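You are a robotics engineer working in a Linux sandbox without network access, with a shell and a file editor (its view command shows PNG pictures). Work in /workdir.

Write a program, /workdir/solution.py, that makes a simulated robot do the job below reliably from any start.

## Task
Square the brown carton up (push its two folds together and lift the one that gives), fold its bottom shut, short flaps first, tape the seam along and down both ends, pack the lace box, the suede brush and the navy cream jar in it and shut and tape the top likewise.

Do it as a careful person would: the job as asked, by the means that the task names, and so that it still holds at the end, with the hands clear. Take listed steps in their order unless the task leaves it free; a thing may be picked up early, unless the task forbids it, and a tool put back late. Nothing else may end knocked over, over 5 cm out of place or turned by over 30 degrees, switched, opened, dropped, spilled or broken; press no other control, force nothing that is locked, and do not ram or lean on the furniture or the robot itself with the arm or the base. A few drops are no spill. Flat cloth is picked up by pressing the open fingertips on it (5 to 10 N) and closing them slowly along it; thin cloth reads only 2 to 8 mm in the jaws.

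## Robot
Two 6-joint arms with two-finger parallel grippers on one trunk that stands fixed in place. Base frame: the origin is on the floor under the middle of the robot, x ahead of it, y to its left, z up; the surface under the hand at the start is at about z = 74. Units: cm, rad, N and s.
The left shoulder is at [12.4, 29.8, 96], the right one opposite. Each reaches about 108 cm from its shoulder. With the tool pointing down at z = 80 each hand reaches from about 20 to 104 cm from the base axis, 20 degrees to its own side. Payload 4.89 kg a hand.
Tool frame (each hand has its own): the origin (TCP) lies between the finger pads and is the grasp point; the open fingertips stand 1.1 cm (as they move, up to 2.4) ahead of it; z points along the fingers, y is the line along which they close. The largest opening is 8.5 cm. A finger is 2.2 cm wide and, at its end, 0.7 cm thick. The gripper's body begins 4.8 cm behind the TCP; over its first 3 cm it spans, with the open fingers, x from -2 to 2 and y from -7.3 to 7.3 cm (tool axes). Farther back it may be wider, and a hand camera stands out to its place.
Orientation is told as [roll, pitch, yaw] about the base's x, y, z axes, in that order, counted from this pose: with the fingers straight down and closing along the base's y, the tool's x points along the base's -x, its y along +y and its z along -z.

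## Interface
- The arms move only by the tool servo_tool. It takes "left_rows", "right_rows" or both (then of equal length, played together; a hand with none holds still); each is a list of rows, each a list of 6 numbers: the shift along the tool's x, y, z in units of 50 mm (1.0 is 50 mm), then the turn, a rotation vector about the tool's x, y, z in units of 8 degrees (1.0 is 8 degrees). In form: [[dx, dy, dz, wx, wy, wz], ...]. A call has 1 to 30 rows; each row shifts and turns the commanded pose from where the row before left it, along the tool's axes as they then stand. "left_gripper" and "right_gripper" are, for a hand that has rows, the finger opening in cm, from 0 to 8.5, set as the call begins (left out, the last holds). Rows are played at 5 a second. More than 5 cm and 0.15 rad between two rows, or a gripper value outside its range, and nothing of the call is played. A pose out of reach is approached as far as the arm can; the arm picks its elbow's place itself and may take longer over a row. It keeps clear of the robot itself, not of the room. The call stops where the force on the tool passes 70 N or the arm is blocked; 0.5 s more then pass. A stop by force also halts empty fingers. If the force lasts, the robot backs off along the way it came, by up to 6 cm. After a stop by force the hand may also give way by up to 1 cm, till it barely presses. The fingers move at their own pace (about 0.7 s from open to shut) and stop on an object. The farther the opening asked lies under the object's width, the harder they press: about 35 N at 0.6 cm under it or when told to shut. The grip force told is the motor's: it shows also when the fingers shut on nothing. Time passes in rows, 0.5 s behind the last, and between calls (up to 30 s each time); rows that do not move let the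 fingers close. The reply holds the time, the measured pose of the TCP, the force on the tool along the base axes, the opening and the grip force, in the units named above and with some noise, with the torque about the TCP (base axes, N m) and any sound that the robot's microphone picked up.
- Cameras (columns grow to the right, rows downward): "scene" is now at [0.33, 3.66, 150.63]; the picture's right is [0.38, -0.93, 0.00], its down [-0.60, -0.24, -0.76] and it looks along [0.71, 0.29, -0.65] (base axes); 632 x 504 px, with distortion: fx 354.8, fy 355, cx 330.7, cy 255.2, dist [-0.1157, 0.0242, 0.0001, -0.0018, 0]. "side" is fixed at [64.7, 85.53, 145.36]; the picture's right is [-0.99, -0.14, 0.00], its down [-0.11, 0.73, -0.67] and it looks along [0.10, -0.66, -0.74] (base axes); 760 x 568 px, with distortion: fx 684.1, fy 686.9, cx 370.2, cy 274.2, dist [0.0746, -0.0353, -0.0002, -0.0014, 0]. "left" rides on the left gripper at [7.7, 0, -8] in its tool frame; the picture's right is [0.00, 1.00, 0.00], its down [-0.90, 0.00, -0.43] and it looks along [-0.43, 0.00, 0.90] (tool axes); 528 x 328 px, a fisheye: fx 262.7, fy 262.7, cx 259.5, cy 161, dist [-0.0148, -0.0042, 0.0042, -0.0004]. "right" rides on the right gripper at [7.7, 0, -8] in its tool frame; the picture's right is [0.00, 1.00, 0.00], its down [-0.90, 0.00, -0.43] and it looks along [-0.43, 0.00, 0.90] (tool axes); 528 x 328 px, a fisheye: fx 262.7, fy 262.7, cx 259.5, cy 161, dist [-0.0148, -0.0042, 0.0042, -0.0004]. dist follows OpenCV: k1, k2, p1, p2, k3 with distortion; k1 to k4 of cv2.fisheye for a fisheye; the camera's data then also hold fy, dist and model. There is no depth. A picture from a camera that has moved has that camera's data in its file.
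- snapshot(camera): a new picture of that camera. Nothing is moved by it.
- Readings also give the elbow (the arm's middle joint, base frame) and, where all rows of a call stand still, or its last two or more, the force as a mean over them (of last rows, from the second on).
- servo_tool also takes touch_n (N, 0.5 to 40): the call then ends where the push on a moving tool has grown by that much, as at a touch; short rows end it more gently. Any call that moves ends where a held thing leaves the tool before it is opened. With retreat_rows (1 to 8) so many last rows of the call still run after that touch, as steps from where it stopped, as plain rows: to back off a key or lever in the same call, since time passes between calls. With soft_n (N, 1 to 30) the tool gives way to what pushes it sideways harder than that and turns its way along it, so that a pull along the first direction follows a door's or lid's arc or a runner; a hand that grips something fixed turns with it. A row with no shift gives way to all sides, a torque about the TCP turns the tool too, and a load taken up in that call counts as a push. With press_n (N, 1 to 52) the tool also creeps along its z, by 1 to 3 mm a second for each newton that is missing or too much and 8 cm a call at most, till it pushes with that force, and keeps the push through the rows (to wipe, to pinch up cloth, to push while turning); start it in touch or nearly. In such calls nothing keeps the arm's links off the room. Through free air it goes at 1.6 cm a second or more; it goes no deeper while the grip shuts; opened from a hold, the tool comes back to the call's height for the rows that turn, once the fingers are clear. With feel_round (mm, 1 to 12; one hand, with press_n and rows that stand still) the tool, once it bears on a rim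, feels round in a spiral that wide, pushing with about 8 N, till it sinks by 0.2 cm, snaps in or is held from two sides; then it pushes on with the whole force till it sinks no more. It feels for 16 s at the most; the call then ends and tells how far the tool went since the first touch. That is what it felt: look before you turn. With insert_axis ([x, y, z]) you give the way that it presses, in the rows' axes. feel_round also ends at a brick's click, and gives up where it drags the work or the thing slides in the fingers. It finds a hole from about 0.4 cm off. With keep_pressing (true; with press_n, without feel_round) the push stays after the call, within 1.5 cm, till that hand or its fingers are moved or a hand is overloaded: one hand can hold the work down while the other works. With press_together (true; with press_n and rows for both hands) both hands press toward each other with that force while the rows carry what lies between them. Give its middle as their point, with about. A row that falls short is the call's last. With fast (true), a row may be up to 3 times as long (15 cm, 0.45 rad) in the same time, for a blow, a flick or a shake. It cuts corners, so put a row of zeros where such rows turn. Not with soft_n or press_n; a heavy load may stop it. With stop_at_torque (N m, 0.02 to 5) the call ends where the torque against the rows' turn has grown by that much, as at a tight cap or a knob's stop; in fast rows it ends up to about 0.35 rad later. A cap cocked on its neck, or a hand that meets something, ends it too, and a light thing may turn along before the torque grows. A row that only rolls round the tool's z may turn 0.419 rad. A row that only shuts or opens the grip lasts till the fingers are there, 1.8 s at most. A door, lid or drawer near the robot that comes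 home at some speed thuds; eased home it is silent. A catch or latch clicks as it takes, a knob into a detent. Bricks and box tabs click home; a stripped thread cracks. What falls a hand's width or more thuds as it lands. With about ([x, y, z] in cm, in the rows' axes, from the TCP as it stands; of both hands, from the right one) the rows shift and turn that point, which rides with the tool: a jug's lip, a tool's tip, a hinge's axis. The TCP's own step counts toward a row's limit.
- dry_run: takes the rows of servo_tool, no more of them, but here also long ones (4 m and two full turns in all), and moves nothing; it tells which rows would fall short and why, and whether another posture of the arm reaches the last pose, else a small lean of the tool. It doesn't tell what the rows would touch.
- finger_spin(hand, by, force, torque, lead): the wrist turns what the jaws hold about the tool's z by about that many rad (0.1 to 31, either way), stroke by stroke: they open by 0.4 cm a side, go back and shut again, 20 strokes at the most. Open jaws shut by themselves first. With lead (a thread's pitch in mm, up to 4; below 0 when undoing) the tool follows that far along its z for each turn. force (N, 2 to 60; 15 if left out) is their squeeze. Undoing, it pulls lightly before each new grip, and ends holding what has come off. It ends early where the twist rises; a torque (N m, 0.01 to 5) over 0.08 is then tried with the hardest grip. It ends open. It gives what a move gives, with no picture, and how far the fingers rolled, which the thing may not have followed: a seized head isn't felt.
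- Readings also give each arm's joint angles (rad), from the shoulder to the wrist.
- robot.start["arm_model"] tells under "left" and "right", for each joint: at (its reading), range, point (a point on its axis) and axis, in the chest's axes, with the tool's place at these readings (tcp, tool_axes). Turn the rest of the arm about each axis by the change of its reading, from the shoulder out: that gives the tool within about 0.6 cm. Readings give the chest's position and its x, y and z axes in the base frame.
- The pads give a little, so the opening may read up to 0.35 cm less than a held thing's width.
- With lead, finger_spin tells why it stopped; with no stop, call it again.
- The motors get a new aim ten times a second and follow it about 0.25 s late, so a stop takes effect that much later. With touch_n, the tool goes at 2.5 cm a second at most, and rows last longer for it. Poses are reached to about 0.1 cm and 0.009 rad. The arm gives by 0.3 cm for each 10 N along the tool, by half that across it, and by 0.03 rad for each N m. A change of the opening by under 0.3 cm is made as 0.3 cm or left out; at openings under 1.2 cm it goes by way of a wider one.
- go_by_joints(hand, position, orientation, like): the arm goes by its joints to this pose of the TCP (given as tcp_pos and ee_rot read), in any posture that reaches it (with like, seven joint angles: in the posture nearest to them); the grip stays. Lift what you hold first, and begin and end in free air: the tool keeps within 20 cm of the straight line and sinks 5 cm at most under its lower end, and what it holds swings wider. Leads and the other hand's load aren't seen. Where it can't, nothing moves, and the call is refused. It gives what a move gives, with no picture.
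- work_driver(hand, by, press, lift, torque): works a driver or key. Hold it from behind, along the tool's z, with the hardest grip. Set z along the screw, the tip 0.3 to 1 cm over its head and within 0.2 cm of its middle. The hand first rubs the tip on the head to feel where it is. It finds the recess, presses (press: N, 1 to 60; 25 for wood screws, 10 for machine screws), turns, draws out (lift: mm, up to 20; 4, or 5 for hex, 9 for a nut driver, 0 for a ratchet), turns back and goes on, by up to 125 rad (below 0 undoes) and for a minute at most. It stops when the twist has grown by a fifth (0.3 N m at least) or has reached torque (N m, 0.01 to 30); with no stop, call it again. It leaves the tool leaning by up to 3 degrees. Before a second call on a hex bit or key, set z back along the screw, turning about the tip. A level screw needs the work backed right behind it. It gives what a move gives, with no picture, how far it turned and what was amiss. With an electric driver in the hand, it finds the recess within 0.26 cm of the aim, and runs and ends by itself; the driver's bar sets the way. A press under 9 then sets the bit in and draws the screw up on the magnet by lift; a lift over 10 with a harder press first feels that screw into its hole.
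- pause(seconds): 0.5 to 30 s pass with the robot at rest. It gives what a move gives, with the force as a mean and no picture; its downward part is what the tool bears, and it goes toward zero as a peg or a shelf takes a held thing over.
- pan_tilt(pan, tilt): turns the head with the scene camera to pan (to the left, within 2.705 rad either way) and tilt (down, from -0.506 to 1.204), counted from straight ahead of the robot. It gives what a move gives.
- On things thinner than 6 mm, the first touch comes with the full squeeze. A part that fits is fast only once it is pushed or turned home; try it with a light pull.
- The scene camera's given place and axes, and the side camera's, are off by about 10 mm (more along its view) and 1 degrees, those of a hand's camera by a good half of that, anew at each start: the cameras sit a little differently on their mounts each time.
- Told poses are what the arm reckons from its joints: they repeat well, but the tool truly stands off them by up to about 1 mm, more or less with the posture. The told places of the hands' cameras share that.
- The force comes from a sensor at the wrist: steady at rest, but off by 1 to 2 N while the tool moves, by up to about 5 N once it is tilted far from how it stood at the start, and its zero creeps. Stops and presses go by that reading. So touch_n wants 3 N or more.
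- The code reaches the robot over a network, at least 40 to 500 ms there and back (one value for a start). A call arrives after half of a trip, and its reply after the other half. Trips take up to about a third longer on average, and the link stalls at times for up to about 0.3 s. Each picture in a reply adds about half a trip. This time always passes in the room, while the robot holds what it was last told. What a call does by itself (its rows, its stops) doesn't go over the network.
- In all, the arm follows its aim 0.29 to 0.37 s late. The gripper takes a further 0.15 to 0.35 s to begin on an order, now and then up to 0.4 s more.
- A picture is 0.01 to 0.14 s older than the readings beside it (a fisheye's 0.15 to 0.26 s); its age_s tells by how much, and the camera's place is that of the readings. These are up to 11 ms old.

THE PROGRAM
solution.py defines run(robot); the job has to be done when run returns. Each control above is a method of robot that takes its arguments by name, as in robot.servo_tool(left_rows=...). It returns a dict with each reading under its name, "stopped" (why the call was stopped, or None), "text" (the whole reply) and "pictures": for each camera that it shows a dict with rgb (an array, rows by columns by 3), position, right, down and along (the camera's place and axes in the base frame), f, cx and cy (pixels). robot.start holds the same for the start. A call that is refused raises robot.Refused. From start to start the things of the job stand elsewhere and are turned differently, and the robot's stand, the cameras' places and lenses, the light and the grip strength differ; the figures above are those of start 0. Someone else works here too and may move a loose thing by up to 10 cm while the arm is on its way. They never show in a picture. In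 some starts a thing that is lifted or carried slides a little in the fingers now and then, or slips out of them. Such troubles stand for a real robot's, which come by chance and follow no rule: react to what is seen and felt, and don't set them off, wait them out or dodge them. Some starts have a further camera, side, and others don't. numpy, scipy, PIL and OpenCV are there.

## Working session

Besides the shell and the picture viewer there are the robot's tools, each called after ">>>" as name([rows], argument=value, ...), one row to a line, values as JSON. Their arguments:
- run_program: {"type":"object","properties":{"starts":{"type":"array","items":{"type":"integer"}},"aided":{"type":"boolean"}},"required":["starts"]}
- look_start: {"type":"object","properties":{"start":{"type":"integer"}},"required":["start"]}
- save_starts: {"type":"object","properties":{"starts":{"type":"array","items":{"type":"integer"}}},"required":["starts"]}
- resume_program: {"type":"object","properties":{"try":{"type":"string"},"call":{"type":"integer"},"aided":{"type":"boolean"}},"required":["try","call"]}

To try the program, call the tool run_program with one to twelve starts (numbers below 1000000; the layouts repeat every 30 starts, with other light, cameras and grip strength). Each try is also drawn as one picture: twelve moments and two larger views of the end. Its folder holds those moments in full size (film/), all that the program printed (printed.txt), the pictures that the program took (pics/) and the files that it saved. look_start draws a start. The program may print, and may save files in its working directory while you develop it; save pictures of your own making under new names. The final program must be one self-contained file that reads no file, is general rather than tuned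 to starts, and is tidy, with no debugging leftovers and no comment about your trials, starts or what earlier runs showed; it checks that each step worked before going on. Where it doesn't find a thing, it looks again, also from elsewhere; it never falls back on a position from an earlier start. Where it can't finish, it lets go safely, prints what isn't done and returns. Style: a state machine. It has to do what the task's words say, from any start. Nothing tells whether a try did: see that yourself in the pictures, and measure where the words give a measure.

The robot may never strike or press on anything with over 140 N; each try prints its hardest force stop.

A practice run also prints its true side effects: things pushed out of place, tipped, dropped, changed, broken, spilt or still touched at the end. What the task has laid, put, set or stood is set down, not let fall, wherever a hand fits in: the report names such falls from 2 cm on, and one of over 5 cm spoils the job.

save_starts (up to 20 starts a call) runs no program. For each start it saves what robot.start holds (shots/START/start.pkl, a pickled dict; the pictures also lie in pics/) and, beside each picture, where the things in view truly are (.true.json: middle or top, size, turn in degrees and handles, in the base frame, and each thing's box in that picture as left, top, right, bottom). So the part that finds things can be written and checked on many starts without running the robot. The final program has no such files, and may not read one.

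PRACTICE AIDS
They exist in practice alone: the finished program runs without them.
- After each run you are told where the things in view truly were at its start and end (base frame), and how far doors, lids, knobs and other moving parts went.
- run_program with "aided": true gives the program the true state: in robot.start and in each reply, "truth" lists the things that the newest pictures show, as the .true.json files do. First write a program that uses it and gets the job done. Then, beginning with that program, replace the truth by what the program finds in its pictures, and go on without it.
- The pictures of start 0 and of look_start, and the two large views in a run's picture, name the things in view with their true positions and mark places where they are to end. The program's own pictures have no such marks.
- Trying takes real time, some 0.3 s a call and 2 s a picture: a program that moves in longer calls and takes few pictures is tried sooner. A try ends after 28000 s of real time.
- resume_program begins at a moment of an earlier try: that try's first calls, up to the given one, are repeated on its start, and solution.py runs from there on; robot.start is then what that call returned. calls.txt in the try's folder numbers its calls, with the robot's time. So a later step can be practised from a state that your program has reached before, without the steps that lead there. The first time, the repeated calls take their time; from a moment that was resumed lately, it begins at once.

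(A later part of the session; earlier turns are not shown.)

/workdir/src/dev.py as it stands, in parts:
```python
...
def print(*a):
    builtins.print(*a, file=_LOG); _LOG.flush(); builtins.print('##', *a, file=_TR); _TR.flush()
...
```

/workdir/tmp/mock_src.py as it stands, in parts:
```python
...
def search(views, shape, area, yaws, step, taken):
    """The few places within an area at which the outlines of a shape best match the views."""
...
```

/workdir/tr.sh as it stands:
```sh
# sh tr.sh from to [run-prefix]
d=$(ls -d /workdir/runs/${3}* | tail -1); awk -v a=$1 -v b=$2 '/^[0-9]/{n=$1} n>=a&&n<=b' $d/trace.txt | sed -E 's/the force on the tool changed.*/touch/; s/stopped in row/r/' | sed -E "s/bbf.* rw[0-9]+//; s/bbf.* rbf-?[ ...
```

```bash
cd /workdir && for d in runs/056_* runs/050_* runs/049_* runs/048_*; do echo "$d $(grep -E 'square:[0-9]+( |>press)' $d/trace.txt | awk '/>press/{n++} {l[NR]=$0} END{print n+0}') | $(grep -E 'square:[0-9]+ (19|20|18|17|16|21) L' $d/trace.txt | head -1 | sed -E 's/.* R\(/R(/' | cut -c1-40) | $(grep -E 'square:[0-9]+>press' $d/trace.txt | sed -E 's/.* R\(([^)]*)\) F\(([^)]*)\).*/\1 \2/' | awk -F'[ ,]' '{printf "%s/%s ", $3, $6}') $(grep ' stand ' $d/log.txt | head -1| grep -o 'lw[0-9]*')"; done
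```

```text
runs/056_start30 2 | R(64.7,24.3,89.8) F(0.6,-5.0,7.0) o8.5  | 89.7/12.1 89.7/14.4  lw83
runs/056_start32 3 | R(69.7,19.9,89.8) F(-0.1,-4.7,6.7) o8.5  | 89.5/9.7 89.5/12.7 89.5/14.2  lw83
runs/056_start33 2 |  | 89.5/10.0 89.5/14.7  lw82
runs/056_start37 2 | R(74.8,14.7,89.6) F(-0.1,-5.4,4.4) o8.7  | 89.5/10.4 89.5/14.1  lw81
runs/056_start38 2 |  | 89.7/14.0 89.7/16.5  lw83
runs/056_start50 2 | R(68.9,19.8,89.7) F(-0.6,-5.3,7.2) o8.6  | 89.5/8.8 89.5/13.9  lw82
runs/056_start52 2 | R(69.3,19.9,89.7) F(-2.4,-7.4,8.1) o8.5  | 89.7/12.6 89.6/14.3  lw82
runs/056_start54 2 | R(64.3,21.8,89.7) F(0.1,-4.4,8.3) o8.5  | 89.4/10.5 89.4/14.0  lw84
runs/056_start55 2 |  | 89.5/7.9 89.5/13.5  lw84
runs/056_start59 2 |  | 89.6/11.7 89.6/13.4  lw82
runs/056_start69 2 | R(74.9,14.4,89.8) F(-1.6,-5.4,4.6) o8.6  | 89.7/10.7 89.7/12.5  lw82
runs/056_start70 7 | R(68.8,20.1,89.6) F(0.0,-2.4,6.5) o8.6  | 89.3/7.0 89.0/8.2 88.5/6.1 88.1/6.6 87.8/7.8 87.5/9.0 87.2/9.0  
runs/050_start1 2 |  | 89.6/11.4 89.5/14.6  lw82
runs/050_start13 3 | R(64.3,24.2,89.8) F(-2.2,-7.6,7.6) o8.6  | 89.6/10.7 89.4/12.2 89.4/16.1  lw83
runs/050_start17 1 | R(64.7,24.2,89.7) F(-1.3,-5.8,7.2) o8.6  | 89.7/13.0  lw82
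runs/050_start24 2 | R(64.1,21.7,89.7) F(-1.7,-5.1,7.3) o8.6  | 89.6/12.6 89.6/15.4  lw81
runs/050_start25 0 |  |  
runs/050_start26 2 |  | 89.6/12.6 89.6/16.1  lw82
runs/050_start27 2 | R(69.7,19.8,89.8) F(-1.6,-5.2,7.4) o8.7  | 89.7/12.0 89.6/16.1  lw82
runs/050_start28 1 |  | 89.7/14.1  lw81
runs/050_start4 2 |  | 89.5/8.5 89.5/14.9  lw82
runs/050_start5 2 |  | 89.5/8.3 89.5/13.5  lw83
runs/050_start6 2 |  | 89.6/10.9 89.6/14.5  lw82
runs/050_start8 2 |  | 89.6/8.3 89.6/13.0  lw81
runs/049_start12 2 | R(69.8,19.9,89.7) F(-2.1,-4.1,6.4) o8.7  | 89.6/11.6 89.6/15.2  lw82
runs/049_start14 2 | R(64.2,24.3,89.8) F(-1.4,-8.5,8.6) o8.4  | 89.7/12.8 89.7/15.0  lw82
runs/049_start15 2 |  | 89.7/13.2 89.7/16.9  lw83
runs/049_start17 2 | R(65.2,24.3,89.7) F(-1.9,-6.4,7.4) o8.5  | 89.6/10.2 89.5/13.0  lw83
runs/049_start18 3 |  | 89.4/6.0 89.3/10.5 89.3/12.7  lw83
runs/049_start19 2 |  | 89.6/11.7 89.6/14.4  lw80
runs/049_start21 2 |  | 89.5/10.0 89.5/13.4  lw82
runs/049_start23 3 | R(64.6,24.3,89.7) F(-1.4,-3.3,5.8) o8.5  | 89.5/7.3 89.4/10.8 89.3/13.2  lw83
runs/048_start11 2 | R(64.8,24.3,89.7) F(1.1,-7.1,7.9) o8.5  | 89.6/11.7 89.6/14.3  lw82
runs/048_start14 2 | R(64.3,24.2,89.8) F(-0.1,-8.0,8.7) o8.4  | 89.7/12.0 89.7/13.6  lw82
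runs/048_start16 2 | R(69.1,19.9,89.7) F(-0.7,-6.2,9.0) o8.4  | 89.6/12.8 89.5/14.2  lw82
runs/048_start29 2 |  | 89.6/11.2 89.5/14.7  lw82
```

```bash
cd /workdir && sh tr.sh 104 145 056_start69 200
```

```text
104 t305 stand:1284>tip:1276 7 L(80.8,41.2,91.3) F(0.2,-1.0,0.7) o6.0 R(80.9,2.8,91.2) F(-1.0,1.5,-1.7) o6.0 
## [104 t305 cpu29] short_flaps bottom open (79.4,22.2,0.0) 
105 t311 sight_carton:868>look:859>T 22 L(74.8,20.5,119.4) F(-0.3,-0.7,0.3) o8.5 
106  PIC left  box(93.9,37.7,75.3)-90/0 inside(79.5,22.1,92.1)-89/ brush(75.8,-6.2,76.1)30/0 jar(98.4,25.9,76.1)-141/0
107 t316 short_flaps:1318>T 16 L(81.5,40.3,100.6) F(0.0,-0.6,0.7) o0.0 
108 t319 short_flaps:1318>T 7 R(81.2,4.1,100.4) F(-0.3,0.5,-3.0) o0.0 
109 t324 short_flaps:1319 24 L(81.5,32.0,90.8) F(0.4,-3.7,2.8) o0.0 R(81.1,12.5,91.1) F(0.1,6.7,6.9) o0.0 
110 t328 short_flaps:1321 11 L(78.6,38.9,102.0) F(0.2,-0.7,0.3) o0.0 R(78.2,5.4,101.9) F(-0.1,0.3,-2.8) o0.0 
## [110 t328 cpu30] long_flaps bottom open (79.7,22.1,0.6) 
111 t332 long_flaps:1332>park:936>T 16 R(46.1,-32.2,105.9) F(-0.2,0.3,-0.5) o8.5 
112 t336 sight_carton:868>look:859>T 18 L(74.9,20.4,119.3) F(0.2,-0.2,0.3) o8.5 
113  PIC left  box(93.9,37.7,75.3)-90/0 inside(79.4,23.1,92.1)-90/ brush(75.8,-6.2,76.1)30/0 jar(98.4,25.9,76.1)-141/0
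114 t344 long_flaps:1345>T 30 R(63.3,21.4,101.3) F(-1.4,-0.3,-3.3) o0.0 
115 t346 long_flaps:1345>T 1 R(63.3,21.4,101.3) F(-1.5,0.2,-3.2) o0.0 
116 t349 long_flaps:1346>T 13 L(92.5,33.1,105.0) F(-0.1,-0.9,0.8) o0.0 
117 t352 long_flaps:1347 8 L(91.4,25.2,100.9) F(0.7,0.5,3.1) o0.0 R(65.6,23.4,99.4) F(-1.2,-0.2,-3.5) o0.0 
118 t357 long_flaps:1349 27 L(85.9,25.2,100.8) F(4.5,-0.1,0.6) o0.0 R(71.1,23.4,99.8) F(-6.1,-0.4,-3.8) o0.0 STOP r 20 (left hand): touch
119 t358 long_flaps:1350 3 L(88.2,25.2,100.8) F(-0.3,-0.5,0.9) o0.0 R(68.8,23.3,99.8) F(-1.4,0.1,-3.4) o0.0 
## long_flaps: the long flaps jam
120 t360 recover:1686>draw_back:1675 2 L(88.2,25.2,103.8) F(0.1,-0.7,0.5) o0.0 
121 t361 recover:1686>draw_back:1675 2 L(88.3,25.2,106.8) F(-0.3,-0.6,0.2) o0.0 
122 t362 recover:1686>draw_back:1675 2 R(68.8,23.3,102.8) F(-1.1,0.4,-3.6) o0.0 
123 t364 recover:1686>draw_back:1675 2 R(68.8,23.3,105.8) F(-0.9,-0.1,-3.6) o0.0 
124 t371 recover:1692>park:936>T 30 R(46.0,-32.0,107.3) F(0.0,0.2,-0.4) o8.5 
125 t372 recover:1692>park:936>T 2 R(45.9,-32.0,106.0) F(-0.2,0.1,-0.6) o8.5 
## [125 t372 cpu31] short_flaps bottom half shut (79.6,22.9,-0.5) 
126 t376 sight_carton:868>look:859>T 16 L(74.9,21.3,119.4) F(0.2,-1.0,-0.3) o8.5 
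127  PIC left  box(93.9,37.7,75.3)-90/0 inside(79.3,22.7,92.1)-92/ brush(75.8,-6.2,76.1)30/0 jar(98.4,25.9,76.1)-141/0
128 t381 short_flaps:1318>T 15 L(83.3,40.6,100.5) F(0.0,-0.6,1.1) o0.0 
129 t385 short_flaps:1318>T 14 R(81.7,4.7,100.5) F(-0.1,0.7,-2.5) o0.0 
130 t391 short_flaps:1319 24 L(83.0,32.0,91.8) F(-8.5,-14.3,21.5) o0.0 R(81.5,13.2,91.4) F(-1.0,16.2,11.5) o0.0 
131 t394 short_flaps:1321 11 L(80.0,39.5,101.9) F(0.2,-0.8,0.2) o0.0 R(79.0,5.8,101.9) F(-0.3,1.1,-2.4) o0.0 
## short_flaps: a short flap does not fold in
132 t398 recover:1692>park:936>T 15 R(46.0,-32.0,106.1) F(0.6,0.4,-0.6) o8.5 
## [132 t398 cpu31] short_flaps bottom half shut (80.8,22.7,-1.5) 
133 t403 sight_carton:868>look:859>T 18 L(76.1,21.1,119.2) F(0.2,-0.1,-0.1) o8.5 
134  PIC left  box(93.9,37.7,75.3)-90/0 inside(84.6,21.2,92.1)-99/ brush(75.8,-6.2,76.1)30/0 jar(98.4,25.9,76.1)-141/0
135 t408 short_flaps:1318>T 16 L(87.9,38.9,100.6) F(0.2,-0.3,0.9) o0.0 
136 t412 short_flaps:1318>T 14 R(81.7,3.4,100.5) F(-0.8,0.5,-2.3) o0.0 
137 t418 short_flaps:1319 24 L(86.7,30.8,91.4) F(-4.9,-5.3,12.0) o0.0 R(82.7,11.6,91.3) F(1.2,6.3,10.8) o0.0 
138 t421 short_flaps:1321 11 L(83.3,37.8,101.9) F(0.4,-0.9,0.2) o0.0 R(80.2,4.4,101.9) F(-0.3,0.9,-2.6) o0.0 
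## [138 t421 cpu32] long_flaps bottom half shut (83.1,21.4,-9.0) 
139 t424 long_flaps:1332>park:936>T 13 R(46.1,-32.0,106.1) F(0.6,0.3,-0.8) o8.5 
140 t429 sight_carton:868>look:859>T 18 L(78.2,20.5,119.2) F(0.4,-0.3,-0.5) o8.5 
141  PIC left  box(93.9,37.7,75.3)-90/0 inside(86.8,20.7,92.1)-107/ brush(75.8,-6.2,76.1)30/0 jar(99.4,25.5,76.1)-140/0
142 t437 long_flaps:1345>T 30 R(70.2,23.4,101.5) F(-0.7,0.0,-2.5) o0.0 
143 t438 long_flaps:1345>T 1 R(70.2,23.4,101.5) F(-0.3,-0.2,-2.5) o0.0 
## long_flaps: the left hand cannot reach [ 98.  28. 105.]
144 t445 recover:1692>park:936>T 30 R(46.2,-32.0,105.9) F(0.7,-0.3,-0.7) o8.5 
145 t446 recover:1692>park:936>T 1 R(46.2,-32.0,105.9) F(0.9,0.3,-0.5) o8.5 
## [145 t446 cpu33] long_flaps bottom half shut (85.5,21.2,-16.4) 
```

```bash
cd /workdir && cat > tmp/sf.py <<'EOF'
import re,glob,sys
for d in sorted(glob.glob('runs/056_*')+glob.glob('runs/050_*')+glob.glob('runs/053_*')+glob.glob('runs/049_*')) if len(sys.argv)<2 else sorted(glob.glob('runs/%s_*'%sys.argv[1])):
    L=open(d+'/trace.txt').read().split('\n')
    out=[]
    for i,l in enumerate(L):
        if re.match(r'## \[\d+ t\d+ cpu\d+\] short_flaps',l):
            end='b' if 'bottom' in l else 't'
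            seg=L[i+1:i+24]
            ins=[re.search(r'inside\(([-\d.]+),([-\d.]+),[-\d.]+\)(-?\d+)',s) for s in seg if 'PIC' in s]
            ins=[m.groups() for m in ins if m][:2]
            sw=[s for s in seg if re.search(r'short_flaps:\d+ 2\d L',s)]
            lf=[s for s in seg if re.match(r'## \[\d+ t\d+ cpu\d+\] long_flaps',s)]
            if not (sw and lf): continue
            F=re.findall(r'F\(([^)]*)\)',sw[0]); 
            est=re.search(r'\(([-\d.,]+)\)',lf[0])[1].split(',')
            a=[re.search(r'\b%s%sf(-?\d+)'%(s,end),lf[0]) for s in 'lr']
            sh='' if len(ins)<2 else 'err %.1f shift %.1f'%(float(est[1])-float(ins[0][1]),float(ins[1][1])-float(ins[0][1]))
            out.append('%s L(%s) R(%s) rest %s/%s %s'%(end,F[0].split(',',1)[1],F[1].split(',',1)[1],a[0] and a[0][1],a[1] and a[1][1],sh))
    print(d[5:].replace('_start',':').ljust(7),' | '.join(out[:2]))
EOF
python3 tmp/sf.py
```

```text
049:12  b L(-3.5,2.4) R(7.3,9.2) rest 84/88 err 0.0 shift 0.9 | t L(-3.1,2.6) R(4.0,3.8) rest 86/86 err 0.2 shift 0.0
049:14  b L(-3.2,2.8) R(1.0,4.2) rest 98/99 err -0.1 shift 0.4 | t L(-3.2,3.5) R(1.1,3.8) rest 87/87 err 0.2 shift 0.0
049:15  b L(-3.3,2.4) R(4.1,4.1) rest 86/89 err 0.0 shift 0.5 | t L(-3.9,3.1) R(3.7,3.7) rest 86/87 err 0.2 shift 0.0
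049:17  b L(-3.1,2.6) R(3.6,3.8) rest 97/98 err -0.2 shift 0.2 | t L(-20.6,23.2) R(13.7,2.7) rest 78/95 err -2.4 shift 0.5
049:18  b L(-3.8,2.0) R(2.9,1.6) rest 96/97 err 0.1 shift 0.6 | t L(-5.6,2.0) R(3.6,2.1) rest 87/86 err 0.3 shift 0.1
049:19  b L(-3.1,1.3) R(6.0,5.7) rest 94/95 err 0.0 shift 0.8 | t L(-2.5,3.5) R(2.9,3.1) rest 85/86 err 0.1 shift 0.0
049:21  b L(-3.1,3.0) R(7.3,6.8) rest 95/96 err 0.0 shift 0.7 | t L(-3.4,2.5) R(3.3,4.1) rest 88/87 err 0.1 shift 0.0
049:23  b L(-4.3,4.2) R(3.8,2.0) rest 97/98 err -0.2 shift 0.1 | t L(-3.2,2.6) R(4.0,1.6) rest 87/87 err 0.2 shift -0.2
050:1   b L(-2.9,3.2) R(3.9,2.6) rest 95/96 err -0.1 shift 0.6 | t L(-2.9,3.8) R(2.9,3.1) rest 87/87 err 0.0 shift -0.1
050:13  b L(-3.2,2.2) R(3.4,3.4) rest 85/88 err -0.1 shift 0.5 | t L(-3.8,1.8) R(3.1,2.6) rest 87/86 err 0.4 shift 0.1
050:17  b L(-3.2,2.8) R(3.4,3.7) rest 96/96 err -0.2 shift 0.1 | t L(-3.0,2.9) R(3.7,3.8) rest 87/87 err 0.1 shift -0.1
050:24  b L(-2.7,2.2) R(2.9,3.2) rest 97/97 err -0.2 shift -0.1 | t L(-2.7,2.0) R(3.4,2.7) rest 87/85 err 0.0 shift -0.1
050:25  
050:26  b L(-2.0,2.1) R(3.8,3.3) rest 94/95 err -0.1 shift 0.6 | t L(-2.3,1.9) R(3.0,2.9) rest 87/86 err 0.1 shift 0.0
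050:27  b L(-3.7,4.7) R(6.5,8.4) rest 84/88 err -0.1 shift 0.8 | t L(-4.3,4.3) R(2.5,3.2) rest 87/86 err 0.2 shift -0.1
050:28  b L(-2.7,3.2) R(7.5,6.4) rest 95/96 err 0.0 shift 0.8 | t L(-3.4,3.0) R(4.5,2.8) rest 86/86 err 0.4 shift 0.2
050:4   b L(-3.3,1.9) R(2.0,4.8) rest 95/96 err 0.0 shift 0.6 | t L(-3.3,3.1) R(2.5,5.0) rest 86/85 err 0.2 shift 0.0
050:5   b L(-3.0,2.6) R(3.6,3.2) rest 96/97 err 0.0 shift 0.3 | t L(-3.1,1.6) R(3.6,3.2) rest 86/86 err 0.2 shift 0.0
050:6   b L(-2.8,2.8) R(2.7,1.8) rest 86/88 err -0.1 shift 0.4 | t L(-4.1,2.0) R(2.8,1.4) rest 87/86 err 0.0 shift -0.1
050:8   b L(-2.6,2.5) R(4.9,5.6) rest 96/96 err -0.1 shift 0.6 | t L(-2.1,4.0) R(2.4,2.8) rest 86/85 err 0.1 shift -0.1
053:0   
053:10  
053:20  
053:22  
053:3   
053:6   
053:7   
056:30  b L(-2.9,2.5) R(6.5,5.7) rest 85/88 err 0.0 shift 0.7 | t L(-3.5,2.1) R(3.9,2.8) rest 86/87 err 0.3 shift 0.1
056:32  b L(-4.9,1.0) R(6.3,5.7) rest 84/89 err -0.1 shift 0.7 | t L(-4.9,2.8) R(3.2,2.9) rest 86/86 err 0.1 shift 0.0
056:33  b L(-3.9,2.9) R(7.2,4.7) rest 92/94 err -0.1 shift 0.6 | t L(-4.1,3.7) R(3.5,3.4) rest 87/86 err 0.2 shift -0.1
056:37  b L(-2.6,2.9) R(4.0,2.8) rest 95/96 err -0.1 shift 0.4 | t L(-2.6,2.8) R(4.1,1.9) rest 86/85 err 0.2 shift 0.0
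056:38  b L(-3.8,3.4) R(7.3,8.8) rest 96/96 err -0.2 shift 0.6 | t L(-4.2,2.1) R(2.5,5.1) rest 86/87 err 0.2 shift 0.1
056:50  b L(-3.3,2.9) R(3.4,3.2) rest 96/98 err -0.1 shift 0.5 | t L(-3.2,2.1) R(3.7,2.3) rest 87/85 err 0.1 shift 0.0
056:52  b L(-3.7,3.4) R(2.9,1.8) rest 96/97 err 0.0 shift 0.2 | t L(-4.0,3.8) R(3.7,2.3) rest 87/85 err 0.2 shift -0.1
056:54  b L(-3.7,1.8) R(6.7,6.7) rest 95/96 err 0.0 shift 0.9 | t L(-3.9,3.1) R(2.8,3.8) rest 88/87 err 0.1 shift 0.0
056:55  b L(-2.9,2.3) R(3.4,3.8) rest 93/93 err 0.0 shift 0.4 | t L(-2.1,3.3) R(2.9,3.3) rest 88/87 err 0.3 shift 0.0
056:59  b L(-2.6,2.4) R(3.6,3.5) rest 85/88 err 0.0 shift 0.6 | t L(-3.6,3.7) R(3.6,3.9) rest 87/86 err 0.3 shift 0.0
056:69  b L(-3.7,2.8) R(6.7,6.9) rest 83/89 err 0.0 shift 1.0 | b L(-14.3,21.5) R(16.2,11.5) rest 95/91 err -1.3 shift -1.5
056:70  
```

```bash
cd /workdir && for s in 30 33 54 69 32; do echo == $s; awk '/\] short_flaps/{c++} c==1' runs/056_start$s/trace.txt | sed -n 1,18p | grep -E '^##|PIC|long_flaps:13(49|5)' | sed -E 's/sight_carton.*PIC/PIC/; s/(box|brush|jar)\([^ ]*//g; s/ (btf|ftf|ltf|rtf)-?[0-9]+//g' | cut -c1-200; done
```

```text
== 30
## [124 t318 cpu32] short_flaps bottom open (69.2,32.0,0.0) bbf0 bw90 fbf0 lbf0 lw90 rbf-0 rw90
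126 look:860>picture:841>picture:361 PIC left bbf0 bw90 fbf0 lbf0 lw90 rbf-0 rw90  inside(69.2,32.0,92.1)-90/  
## [130 t341 cpu33] long_flaps bottom open (69.1,32.0,0.1) bbf-2 bw92 fbf-2 lbf85 lw88 rbf88 rw88
133 look:860>picture:841>picture:361 PIC left bbf-2 bw92 fbf-2 lbf85 lw88 rbf88 rw88  inside(69.2,32.7,92.1)-91/  
138 t371 long_flaps:1349 27 L(72.0,34.6,98.5) F(6.2,-0.3,3.6) o0.0 R(63.5,32.9,97.7) F(-5.1,2.6,3.9) o0.0 
139 t373 long_flaps:1352 5 L(70.9,34.6,96.1) F(4.0,0.2,4.2) o0.0 R(64.6,32.8,95.6) F(-2.4,1.9,4.8) o0.0 
140 t376 long_flaps:1353 10 L(71.0,38.6,95.8) F(0.0,-1.2,3.7) o0.0 R(69.4,33.0,95.7) F(0.8,1.3,2.8) o0.0 
== 33
## [95 t257 cpu25] short_flaps bottom open (74.1,27.8,0.0) bbf0 bw91 fbf0 lbf0 lw89 rbf-0 rw89
97 look:860>picture:841>picture:361 PIC left bbf0 bw91 fbf0 lbf0 lw89 rbf-0 rw89  inside(74.0,27.8,92.1)-90/  
## [101 t278 cpu26] long_flaps bottom open (74.2,27.7,0.2) bbf-1 bw92 fbf-2 lbf92 lw88 rbf94 rw88
104 look:860>picture:841>picture:361 PIC left bbf-1 bw92 fbf-2 lbf92 lw88 rbf94 rw88  inside(74.0,28.4,92.1)-90/  
109 t308 long_flaps:1349 27 L(77.1,30.2,98.5) F(5.1,-2.8,4.4) o0.0 R(68.6,28.6,97.7) F(-7.8,3.5,6.2) o0.0 
110 t310 long_flaps:1352 5 L(76.0,30.3,96.0) F(1.5,-2.8,5.9) o0.0 R(69.7,28.5,95.6) F(-4.3,3.4,7.8) o0.0 
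111 t313 long_flaps:1353 10 L(76.1,34.2,95.7) F(-0.8,-4.1,4.9) o0.0 R(74.3,28.7,95.7) F(-2.9,1.4,5.7) o0.0 
== 54
## [85 t260 cpu22] short_flaps bottom open (69.3,29.5,0.0) -0 bbf0 bw90 fbf0 lbf0 lw90 rbf0 rw90
87 look:860>picture:841>picture:361 PIC left -0 bbf0 bw90 fbf0 lbf0 lw90 rbf0 rw90  inside(69.2,29.5,92.1)-90/  
## [91 t283 cpu23] long_flaps bottom open (69.5,29.5,0.4) -0 bbf0 bw92 fbf-0 lbf95 lw88 rbf96 rw88
94 look:860>picture:841>picture:361 PIC left -0 bbf0 bw92 fbf-0 lbf95 lw88 rbf96 rw88  inside(69.2,30.4,92.1)-91/  
99 t314 long_flaps:1349 27 L(72.2,32.3,98.6) F(5.4,-4.3,2.4) o0.0 R(63.8,30.5,97.6) F(-6.3,3.0,4.8) o0.0 
100 t316 long_flaps:1352 5 L(71.2,32.4,96.0) F(3.8,-3.4,3.1) o0.0 R(64.9,30.4,95.4) F(-2.8,2.5,6.8) o0.0 
101 t319 long_flaps:1353 10 L(71.1,36.3,95.7) F(-0.4,-5.9,2.2) o0.0 R(69.6,30.8,95.5) F(0.5,1.4,4.0) o0.0 
== 69
## [104 t305 cpu29] short_flaps bottom open (79.4,22.2,0.0) bbf0 bw91 fbf0 lbf0 lw89 rbf0 rw89
106 look:860>picture:841>picture:361 PIC left bbf0 bw91 fbf0 lbf0 lw89 rbf0 rw89  inside(79.5,22.1,92.1)-89/  
## [110 t328 cpu30] long_flaps bottom open (79.7,22.1,0.6) bbf0 bw92 fbf0 lbf83 lw88 rbf89 rw88
113 look:860>picture:841>picture:361 PIC left bbf0 bw92 fbf0 lbf83 lw88 rbf89 rw88  inside(79.4,23.1,92.1)-90/  
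118 t357 long_flaps:1349 27 L(85.9,25.2,100.8) F(4.5,-0.1,0.6) o0.0 R(71.1,23.4,99.8) F(-6.1,-0.4,-3.8) o0.0 STOP stopped in row 20 (left hand): the force on the tool changed by as muc
119 t358 long_flaps:1350 3 L(88.2,25.2,100.8) F(-0.3,-0.5,0.9) o0.0 R(68.8,23.3,99.8) F(-1.4,0.1,-3.4) o0.0 
## long_flaps: the long flaps jam
== 32
## [160 t389 cpu37] short_flaps bottom open (74.2,27.7,0.0) bbf0 bw90 fbf0 lbf0 lw90 rbf0 rw90
162 look:860>picture:841>picture:361 PIC left bbf0 bw90 fbf0 lbf0 lw90 rbf0 rw90  inside(74.2,27.8,92.1)-90/  
## [166 t410 cpu37] long_flaps bottom open (74.5,27.7,0.3) bbf0 bw92 fbf-0 lbf84 lw88 rbf89 rw88
169 look:860>picture:841>picture:361 PIC left bbf0 bw92 fbf-0 lbf84 lw88 rbf89 rw88  inside(74.1,28.5,92.1)-90/  
174 t439 long_flaps:1349 27 L(77.2,30.4,98.5) F(7.6,-4.1,4.1) o0.0 R(68.8,28.5,97.8) F(-3.4,0.4,3.7) o0.0 
175 t440 long_flaps:1352 5 L(76.1,30.5,96.0) F(5.7,-2.2,5.8) o0.0 R(69.9,28.6,95.7) F(-0.5,0.8,4.8) o0.0 
176 t443 long_flaps:1353 10 L(76.0,34.5,95.7) F(3.3,-4.3,4.6) o0.0 R(74.5,28.9,95.6) F(2.6,0.5,2.0) o0.0 
```

```bash
cd /workdir && sh tr.sh 62 92 056_start70 190 | grep -v ">press"; echo; for s in 32 50 55; do awk '/\] square/{c++} c==1' runs/056_start$s/trace.txt | sed -n 1,20p | sed -E "s/bbf.* rw[0-9]+//; s/look:[0-9]+>picture:[0-9]+>picture:[0-9]+//;s/(box|brush|jar)\([^ ]*//g" | grep -E "##|PIC|1212|1229|123[2-5]" | cut -c1-170; done
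```

```text
62  PIC left  box(88.7,9.8,75.3)90/0 inside(63.6,38.9,82.8)-90/ brush(81.7,-1.8,76.1)-157/2 jar(70.8,-0.1,76.1)-119/0
## [62 t145 cpu20] gather flat (68.1,30.7,0.2) 
## [62 t145 cpu20] square flat (68.1,30.7,0.2) 
63 t149 sight_carton:868>look:859>T 15 L(72.9,29.0,101.5) F(-0.2,-0.3,0.0) o8.5 
64  PIC left  box(88.7,9.8,75.3)90/0 inside(63.6,38.9,82.8)-90/ brush(81.7,-1.8,76.1)-157/2 jar(70.8,-0.1,76.1)-119/0
65 t153 square:1206>T 12 L(68.2,52.8,83.0) F(0.3,-0.3,-0.1) o6.0 
66 t157 square:1207>T 16 R(67.9,12.5,84.7) F(-0.3,-0.5,0.7) o8.5 
67 t160 square:1208 2 L(68.2,52.8,77.5) F(0.0,0.1,0.2) o6.0 R(68.0,12.5,79.2) F(0.0,-0.1,0.4) o8.5 
68 t162 square:1210 6 L(68.2,52.8,76.1) F(0.4,-0.2,0.4) o6.0 R(68.0,12.6,77.7) F(-0.4,-0.3,0.6) o8.5 
69 t164 square:1212 7 L(68.2,52.2,76.1) F(-0.2,12.8,0.6) o6.0 R(68.1,13.7,77.6) F(-0.3,-12.8,0.6) o8.6 
70 t170 square:1229 30 L(68.2,42.4,76.2) F(1.4,1.1,-2.1) o6.0 R(68.0,15.0,93.4) F(0.4,-1.6,0.2) o8.5 
71 t175 square:1229 19 L(68.2,41.4,76.2) F(1.6,3.3,-1.7) o6.0 R(68.8,20.1,89.6) F(0.0,-2.4,6.5) o8.6 
## square: the right hand does not find the surface that it should press on
79 t186 recover:1686>draw_back:1675 2 L(68.2,41.3,78.9) F(1.3,2.7,-9.9) o6.0 R(68.9,19.9,87.8) F(1.0,-6.7,16.8) o8.7 
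80 t187 recover:1686>draw_back:1675 2 L(68.1,41.3,81.8) F(1.1,5.7,-14.6) o6.0 R(69.0,19.7,88.5) F(1.1,-12.4,28.5) o8.7 
81 t188 recover:1686>draw_back:1675 2 L(68.1,41.5,84.7) F(1.5,1.6,-1.5) o6.0 STOP r 2 (right hand): the held thing left the tool; the comma stopped in row 2 (right hand): the held thing left
82 t189 recover:1686>draw_back:1675 1 L(68.2,41.4,85.2) F(1.6,1.0,-3.2) o6.0 R(69.0,19.5,89.3) F(0.9,-2.7,5.0) o8.6 
83 t190 recover:1686>draw_back:1675 2 L(68.2,41.4,88.0) F(1.5,2.9,-6.3) o6.0 R(69.1,19.4,89.8) F(0.8,-6.6,13.4) o8.7 
84 t192 recover:1686>draw_back:1675 2 L(68.3,41.4,91.1) F(2.3,1.8,-5.4) o6.0 R(69.0,19.5,89.5) F(-0.4,-4.1,9.3) o8.6 
85 t192 recover:1686>draw_back:1675 2 L(68.2,41.5,94.0) F(1.5,4.4,-9.5) o6.0 R(69.1,19.4,90.1) F(0.7,-8.4,19.0) o8.7 
86 t194 recover:1686>draw_back:1675 2 L(68.2,41.5,96.9) F(2.0,7.9,-12.4) o6.0 R(69.2,19.1,90.5) F(0.1,-13.1,27.4) o8.7 
87 t195 recover:1686>draw_back:1675 2 R(69.0,19.7,92.0) F(0.5,-0.9,0.7) o8.6 
88 t196 recover:1686>draw_back:1675 2 R(69.1,19.8,95.0) F(0.2,-3.5,-1.1) o8.5 
89 t197 recover:1686>draw_back:1675 2 R(69.2,20.0,98.0) F(0.1,0.3,0.2) o8.5 
90 t201 recover:1692>park:936>T 17 R(46.0,-32.0,106.0) F(-0.7,-0.5,0.3) o8.5 
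## [90 t201 cpu21] square squared (68.1,27.7,0.0) 
91 t204 sight_carton:868>look:859>T 13 L(63.4,25.9,101.5) F(0.4,-0.1,-0.3) o8.5 
92  PIC left  box(88.7,9.8,75.3)90/0 inside(64.2,24.8,82.8)-90/ brush(81.7,-1.8,76.1)-157/2 jar(70.8,-0.1,76.1)-119/0

## [131 t306 cpu33] square flat (69.0,30.5,-0.6) 
133  PIC left   inside(64.5,38.9,82.8)-91/  
138 t326 square:1212 7 L(69.2,52.0,76.0) F(-1.2,11.7,1.0) o6.0 R(68.9,13.5,77.7) F(0.7,-12.6,-0.2) o8.6 
139 t332 square:1229 30 L(69.2,42.5,76.2) F(1.1,0.2,2.1) o6.0 R(68.7,14.9,93.4) F(-0.2,-0.3,0.5) o8.5 
140 t337 square:1229 19 L(69.3,41.6,76.2) F(2.1,4.5,0.5) o6.0 R(69.7,19.9,89.8) F(-0.1,-4.7,6.7) o8.5 
144 t345 square:1232 7 L(63.1,57.4,96.1) F(1.8,-2.9,2.5) o6.0 R(69.7,20.2,88.9) F(2.7,2.7,5.5) o8.6 
145 t347 square:1233 4 R(69.4,25.1,87.8) F(2.4,0.3,1.5) o8.5 
146 t350 square:1234 17 R(69.5,27.9,86.5) F(1.2,-0.9,1.7) o8.6 STOP stopped in row 13 (right hand): the force on the tool changed by as mu
147 t353 square:1235 9 R(69.7,17.9,89.5) F(-0.6,2.4,5.6) o8.6 L(63.1,57.4,96.2) F(2.0,-3.2,1.5) o6.0 
150  PIC left   inside(65.0,27.1,82.8)-90/  
## [92 t232 cpu22] square flat (68.2,31.4,-0.3) 
94  PIC left   inside(63.7,39.9,82.8)-90/  
99 t254 square:1212 7 L(68.4,53.0,76.1) F(-0.7,13.4,0.1) o6.0 R(68.1,14.5,77.8) F(0.3,-12.2,0.5) o8.6 
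100 t261 square:1229 30 L(68.3,42.6,76.2) F(-0.3,2.4,-0.3) o6.0 R(68.0,15.0,93.4) F(0.4,-0.4,0.9) o8.5 
101 t266 square:1229 19 L(68.3,41.6,76.3) F(-0.9,7.7,-1.2) o6.0 R(68.9,19.8,89.7) F(-0.6,-5.3,7.2) o8.6 
104 t272 square:1232 7 L(62.3,57.4,96.2) F(-0.8,-0.4,-0.6) o6.0 R(68.9,20.1,89.3) F(0.5,1.7,10.0) o8.7 
105 t273 square:1233 4 R(68.6,25.1,87.8) F(-0.6,0.0,0.1) o8.5 
106 t277 square:1234 17 R(68.6,28.1,86.4) F(-1.3,-0.3,1.4) o8.6 STOP stopped in row 14 (right hand): the force on the tool changed by as mu
107 t280 square:1235 9 R(69.0,17.8,89.4) F(-0.6,2.7,4.6) o8.5 
110  PIC left -0   inside(64.0,27.2,82.8)-90/  
## [110 t286 cpu24] stand squared (68.4,24.9,1.1) -0 
## [67 t178 cpu22] square flat (68.9,27.2,1.2) bbf0 btf0 bw178 fbf0 ftf0 lbf0 ltf0 lw2 rbf-0 rtf-0
69  PIC left bbf0 btf0 bw178 fbf0 ftf0 lbf0 ltf0 lw2 rbf-0 rtf-0  inside(64.2,35.3,82.8)-89/  
75 t205 square:1212 7 L(68.6,48.8,76.1) F(1.7,14.5,0.0) o6.0 R(69.3,10.3,77.7) F(-1.8,-14.2,-0.3) o8.6 
76 t212 square:1229 30 L(68.5,41.4,76.2) F(3.3,4.0,-2.3) o6.0 R(69.2,18.6,94.0) F(-1.7,-1.3,0.7) o8.5 
77 t216 square:1229 12 L(68.5,41.6,76.2) F(3.4,12.0,-1.6) o6.0 R(69.6,20.0,89.7) F(-1.7,-7.5,8.4) o8.5 
80 t222 square:1232 7 L(62.5,57.3,96.3) F(3.1,2.4,-0.8) o6.0 R(69.6,20.2,89.1) F(0.4,1.5,6.6) o8.6 
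81 t224 square:1233 4 R(69.2,25.1,87.7) F(-0.3,-0.7,1.4) o8.5 L(62.5,57.3,96.2) F(3.2,2.7,-1.0) o6.0 
82 t227 square:1234 17 R(69.4,27.9,86.5) F(-0.5,-0.7,2.4) o8.6 L(62.5,57.3,96.2) F(3.1,2.4,-0.8) o6.0 STOP stopped in row 13 (right hand): the force on the tool changed b
83 t230 square:1235 9 R(69.8,17.8,89.4) F(0.9,1.3,5.7) o8.6 
86  PIC left   inside(64.3,27.1,82.8)-87/  
```

View /workdir/runs/056_start70/film.png

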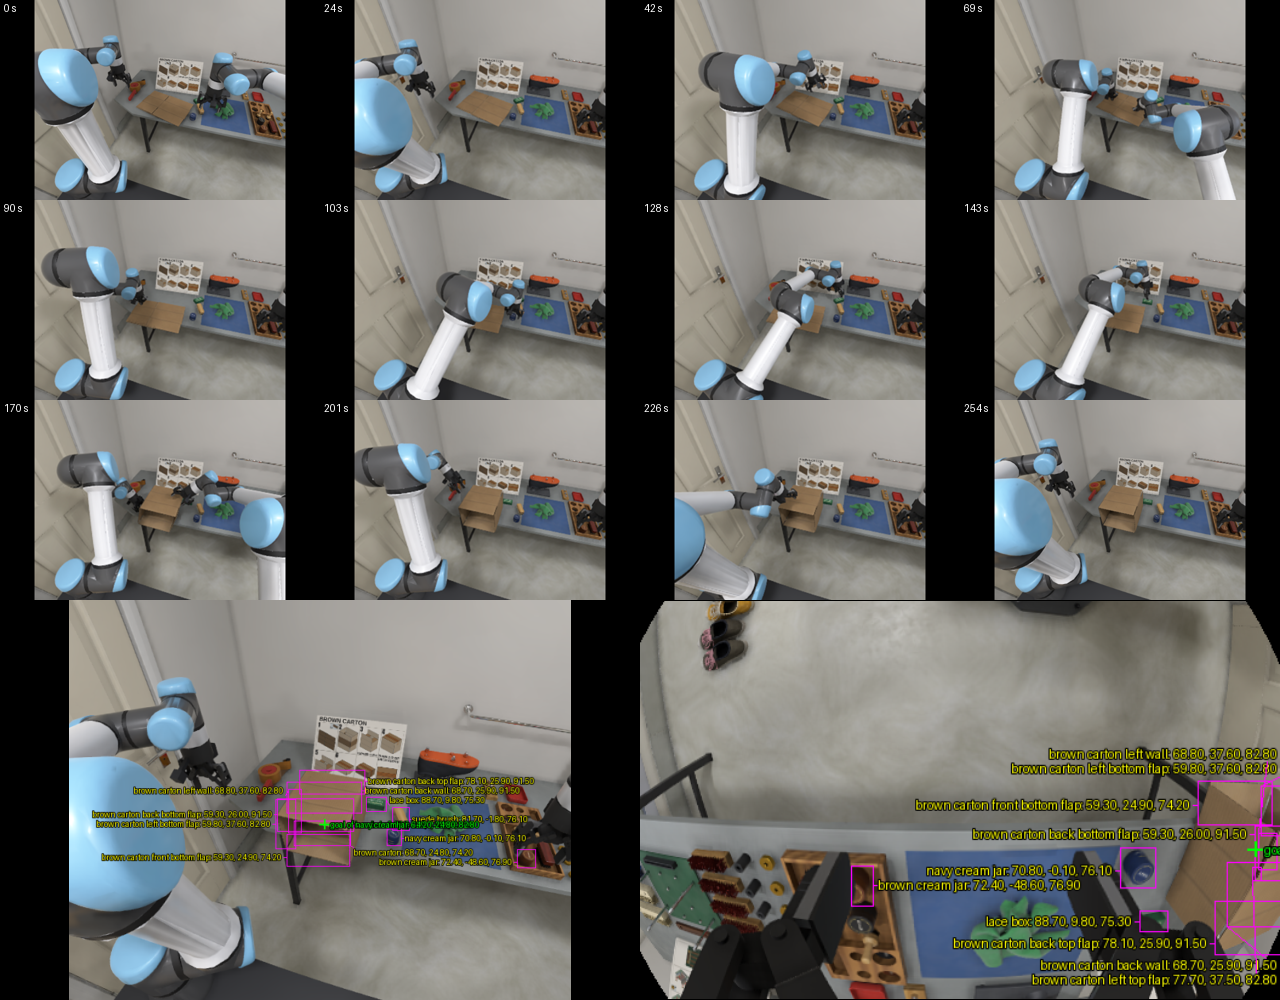

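```bash
cd /workdir && grep -n "fingers meet" runs/056_start32/trace.txt | head -1; awk '/\] gather/{c++} c>=3 && c<=6' runs/056_start32/trace.txt | sed -E "s/bbf.* rw[0-9]+//; s/look:[0-9]+>picture:[0-9]+>picture:[0-9]+//;s/picture:[0-9]+>picture:[0-9]+//; s/(inside)\([^ ]*//g; s/the force on the tool changed.*/touch/" | cut -c1-170 | head -52; grep ' gather' runs/056_start32/log.txt | cut -c1-40
```

```text
95:## gather: the fingers meet something beside the lace box
## [65 t163 cpu17] gather flat (69.0,30.5,-0.6) 
66 t166 look_at:909>look:859>travel:357 5 L(93.5,3.1,90.6) F(1.9,-1.8,-0.2) o8.5 
67  PIC left  box(97.9,-2.3,75.4)-88/1  brush(82.5,0.0,76.0)-180/0 jar(70.7,-0.1,76.1)22/0
68 t167 look_at:909>look:859>travel:357 2 L(93.2,3.2,90.7) F(1.9,-1.4,-0.5) o8.5 
69  PIC left  box(97.9,-2.3,75.4)-88/1  brush(82.5,0.0,76.0)-180/0 jar(70.7,-0.1,76.1)22/0
70 t172 gather:1140>pull:1122>travel:357 7 L(97.6,-2.3,82.8) F(1.7,-1.4,-1.5) o0.0 
71 t174 gather:1140>pull:1123>feel:258 3 L(97.6,-2.3,82.8) F(1.5,-1.3,-1.5) o0.0 
72 t177 gather:1140>pull:1124 11 L(97.7,-2.3,79.3) F(2.5,-1.2,-0.5) o0.0 STOP stopped in row 10 (left hand): touch
73 t178 gather:1140>pull:1125>feel:258 3 L(97.7,-2.3,79.4) F(2.1,-0.9,-1.3) o0.0 
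74 t180 gather:1140>pull:1126>press:273 4 L(97.7,-2.3,79.3) F(1.4,-0.6,1.3) o0.0 
75 t181 gather:1140>pull:1126>press:273 4 L(97.7,-2.3,79.3) F(1.4,-0.7,1.3) o0.0 
76 t183 gather:1140>pull:1126>press:273 4 L(97.7,-2.3,79.3) F(1.1,-0.3,2.9) o0.0 
77 t187 gather:1140>pull:1127 15 L(90.2,4.1,79.2) F(3.7,-2.5,4.3) o0.0 
78 t188 gather:1140>pull:1129 2 L(90.1,4.2,82.7) F(2.2,-1.3,-1.6) o0.0 
79 t190 gather:1140>pull:1130>grip:254 1 L(90.1,4.2,82.7) F(1.9,-1.1,-1.8) o8.5 
80 t191 look_at:909>look:859>travel:357 4 L(85.9,6.5,91.7) F(0.8,-1.4,-1.0) o8.5 
81  PIC left  box(91.5,3.3,75.3)-67/0  brush(82.5,0.0,76.0)-180/0 jar(70.7,-0.1,76.1)22/0
## [81 t191 cpu21] gather flat (69.0,30.5,-0.6) 
82 t193 look_at:909>look:859>travel:357 2 L(87.2,5.7,91.7) F(1.7,-1.8,-0.9) o8.5 
83  PIC left  box(91.5,3.3,75.3)-67/0  brush(82.5,0.0,76.0)-180/0 jar(70.7,-0.1,76.1)22/0
84 t202 relocate:1079>pick:1153>travel:357 30 L(90.1,6.3,83.7) F(2.3,-1.8,0.0) o7.0 
85 t203 relocate:1079>pick:1153>travel:357 4 L(90.3,6.5,83.0) F(2.4,-2.3,1.0) o7.0 
86 pick:1154> PIC left  box(91.5,3.3,75.3)-67/0  brush(82.5,0.0,76.0)-180/0 jar(70.7,-0.1,76.1)22/0
87 t207 gather:1140>relocate:1079>pick:1156 15 L(91.3,4.0,78.7) F(2.3,-2.4,1.4) o7.0 STOP stopped in row 14 (left hand): touch
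## gather: the fingers meet something beside the lace box
88 t208 recover:1686>draw_back:1675 2 L(91.2,4.1,81.6) F(2.3,-1.8,-0.2) o7.0 
## [88 t208 cpu23] gather flat (69.0,30.5,-0.6) 
89 t213 look_at:909>look:859>travel:357 19 L(87.4,0.7,91.8) F(0.4,0.1,-1.8) o8.5 
90  PIC left  box(91.5,3.3,75.3)-67/0  brush(82.5,-0.1,76.0)178/0 jar(70.7,-0.1,76.1)22/0
91 t218 relocate:1079>pick:1153>travel:357 14 L(91.4,4.4,83.7) F(0.9,-1.9,-0.2) o7.0 
92 pick:1154> PIC left  box(91.5,3.3,75.3)-67/0  brush(82.5,-0.1,76.0)178/0 jar(70.7,-0.1,76.1)22/0
93 t222 gather:1140>relocate:1079>pick:1156 15 L(91.7,3.6,79.0) F(0.6,-1.2,2.0) o7.0 STOP stopped in row 14 (left hand): touch
## gather: the fingers meet something beside the lace box
94 t223 recover:1686>draw_back:1675 2 L(91.6,3.6,81.9) F(0.4,-1.4,-0.9) o7.0 
## [94 t223 cpu24] gather flat (69.0,30.5,-0.6) 
95 t227 look_at:909>look:859>travel:357 15 L(87.4,0.7,91.8) F(0.2,0.3,-2.2) o8.5 
96  PIC left  box(91.5,3.3,75.3)-67/0  brush(82.5,0.0,76.0)177/0 jar(70.7,-0.1,76.1)22/0
97 t232 relocate:1079>pick:1153>travel:357 14 L(91.3,4.4,83.7) F(0.6,-1.2,-0.3) o7.0 
98 pick:1154> PIC left  box(91.5,3.3,75.3)-67/0  brush(82.5,0.0,76.0)177/0 jar(70.7,-0.1,76.1)22/0
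99 t236 gather:1140>relocate:1079>pick:1156 15 L(91.7,3.6,78.9) F(0.5,-0.6,2.8) o7.0 STOP stopped in row 14 (left hand): touch
## gather: the fingers meet something beside the lace box
100 t237 recover:1686>draw_back:1675 2 L(91.6,3.6,81.9) F(1.4,-1.9,-0.3) o7.0 
[38 t100 cpu14] gather flat (69.0,30.5,-
[51 t129 cpu16] gather flat (69.0,30.5,-
[65 t163 cpu17] gather flat (69.0,30.5,-
[81 t191 cpu21] gather flat (69.0,30.5,-
[88 t208 cpu23] gather flat (69.0,30.5,-
[94 t223 cpu24] gather flat (69.0,30.5,-
[100 t237 cpu26] gather flat (69.0,30.5,
[106 t251 cpu28] gather flat (69.0,30.5,
[112 t265 cpu29] gather flat (69.0,30.5,
[118 t279 cpu31] gather flat (69.0,30.5,
[131 t306 cpu33] gather flat (69.0,30.5,
```

```bash
cd /workdir && sed -n 1,105p src/a_geometry.py | sed -n 1,200p; sed -n 138,166p src/a_geometry.py
```

```text
"""Squares up the brown carton, shuts and tapes its bottom, packs it and shuts and tapes its top.

Lengths are in cm and angles in degrees unless they are joint angles. A pose is (position, axes).
"""
import itertools
import math
import re
from collections import Counter, namedtuple

import cv2
import numpy as np
from scipy.ndimage import map_coordinates
from scipy.optimize import least_squares
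from scipy.spatial.transform import Rotation

EX, EY, EZ = np.eye(3)
DOWN = np.diag([-1.0, 1.0, -1.0])
SIDE = {'left': 1, 'right': -1}
OTHER = {'left': 'right', 'right': 'left'}
TABLE = 74.0


class Trouble(Exception):
    """A step did not work; the job goes on in the state `then`, or else with the same step."""

    def __init__(self, why, then=None):
        super().__init__(why)
        self.then = then


# ---------------------------------------------------------------- geometry

def vec(*values):
    return np.array(values, float)


def unit(v):
    return np.asarray(v, float) / np.linalg.norm(v)


def rot(axis, angle):
    return cv2.Rodrigues(unit(axis) * math.radians(angle))[0]


def cos(angle):
    return math.cos(math.radians(angle))


def sin(angle):
    return math.sin(math.radians(angle))


def wrap(angle, period=360):
    return (angle + period / 2) % period - period / 2


def shifted(pose, *shift):
    return pose[0] + vec(*shift), pose[1]


def backed(pose, distance):
    return pose[0] - distance * pose[1][:, 2], pose[1]


class Block(namedtuple('Block', 'x y yaw length width height')):
    """A cuboid that stands on the table; its length lies along x at yaw 0."""

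    def at(self, x=0.0, y=0.0, z=0.0):
        """The point at x, y in the block's own axes, z above the table."""
        return vec(self.x, self.y, TABLE) + rot(EZ, self.yaw) @ vec(x, y, z)

    def distance(self, points):
        local = (points - self.at(z=self.height / 2)) @ rot(EZ, self.yaw)
        out = np.abs(local) - vec(self.length, self.width, self.height) / 2
        return np.linalg.norm(np.maximum(out, 0), axis=-1) + np.minimum(out.max(-1), 0)

    def corners(self):
        return np.array([self.at(a * self.length / 2, b * self.width / 2)[:2]
                         for a, b in ((1, 1), (-1, 1), (-1, -1), (1, -1))])

    def gap(self, other):
        """How far two footprints are apart at least; below 0 where they overlap."""
        axes = np.hstack([rot(EZ, block.yaw)[:2, :2] for block in (self, other)])
        a, b = self.corners() @ axes, other.corners() @ axes
        return np.maximum(a.min(0) - b.max(0), b.min(0) - a.max(0)).max()


def region(x0, x1, y0, y1, height=1.0):
    return Block((x0 + x1) / 2, (y0 + y1) / 2, 0.0, x1 - x0, y1 - y0, height)


TABLETOP = region(0, 200, -90, 90, 0)


# ---------------------------------------------------------------- arms

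SHOULDER = vec(6.0, 42.0, 96.0)
UPPER_ARM, FOREARM, WRIST_OFFSET, WRIST, TOOL = 42.5, 39.2, 13.4, 10.0, 24.2


def ahead(opening):
    """How far the fingertips stand ahead of the TCP."""
    return float(np.interp(opening, [0, 3, 6, 8.5], [2.4, 2.35, 1.9, 1.1]))


    def along(angle):
        return np.sin(angle)[:, None] * out + np.cos(angle)[:, None] * EZ

    elbow = SHOULDER * (1, side, 1) + UPPER_ARM * along(q[:, 1])
    first = elbow + FOREARM * along(q[:, 1] + q[:, 2])
    second = first + WRIST_OFFSET * inward
    third = second + WRIST * along(q[:, 3] + math.pi / 2)
    axes = (Rotation.from_rotvec(q[:, :1] * EZ) * Rotation.from_euler('YXZ', q[:, 3:])).as_matrix() @ DOWN
    chain = np.stack([elbow + WRIST_OFFSET * inward, elbow, first, second, third], axis=1)
    return third + TOOL * axes[:, :, 2], axes, chain


def hand_balls(opening):
    """Balls (x, y, z, radius in the tool's axes) that fill the hand."""
    tip, pad, knuckle = ahead(opening), opening / 2, 4.8 + opening / 8.5
    finger = [(x, pad + 0.35, tip - back, 0.45) for x in (-0.7, 0.7) for back in (0.4, 1.8, 3.2)]
    finger += [(0, pad + 1.3, tip - 4.9, 1.3), (0, knuckle, -5.8, 1.5), (0, knuckle, -7.8, 1.5), (0, 2, -7, 2)]
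    body = [(0, 0, -back, 3.9) for back in (11, 14, 18, 22, 26)]
    body += [(8.1, 0, -9.6, 1.9), (5, 0, -12, 1.2), (-4.0, 0, -9.7, 1.7), (-4.0, 0, -11.2, 1.7)]
    return np.array(finger + [(x, -y, z, r) for x, y, z, r in finger] + body)


def arm_balls(hand, q, tool_balls):
    """Centres (one set for each row of joint angles) and radii of balls that fill the arm and its load."""
    tcp, axes, chain = links(hand, q)
    steps = vec(0, 0.5, 1, 1.2, 1.4, 1.6, 1.8, 2, 2.5, 3, 3.5, 4)
    weights = np.maximum(1 - np.abs(steps[:, None] - np.arange(5)), 0)
    tool = tcp[:, None] + tool_balls[:, :3] @ axes.transpose(0, 2, 1)
    return np.concatenate([tool, weights @ chain], axis=1), np.r_[tool_balls[:, 3], np.where(steps < 1.1, 7.0, 4.8)]
```

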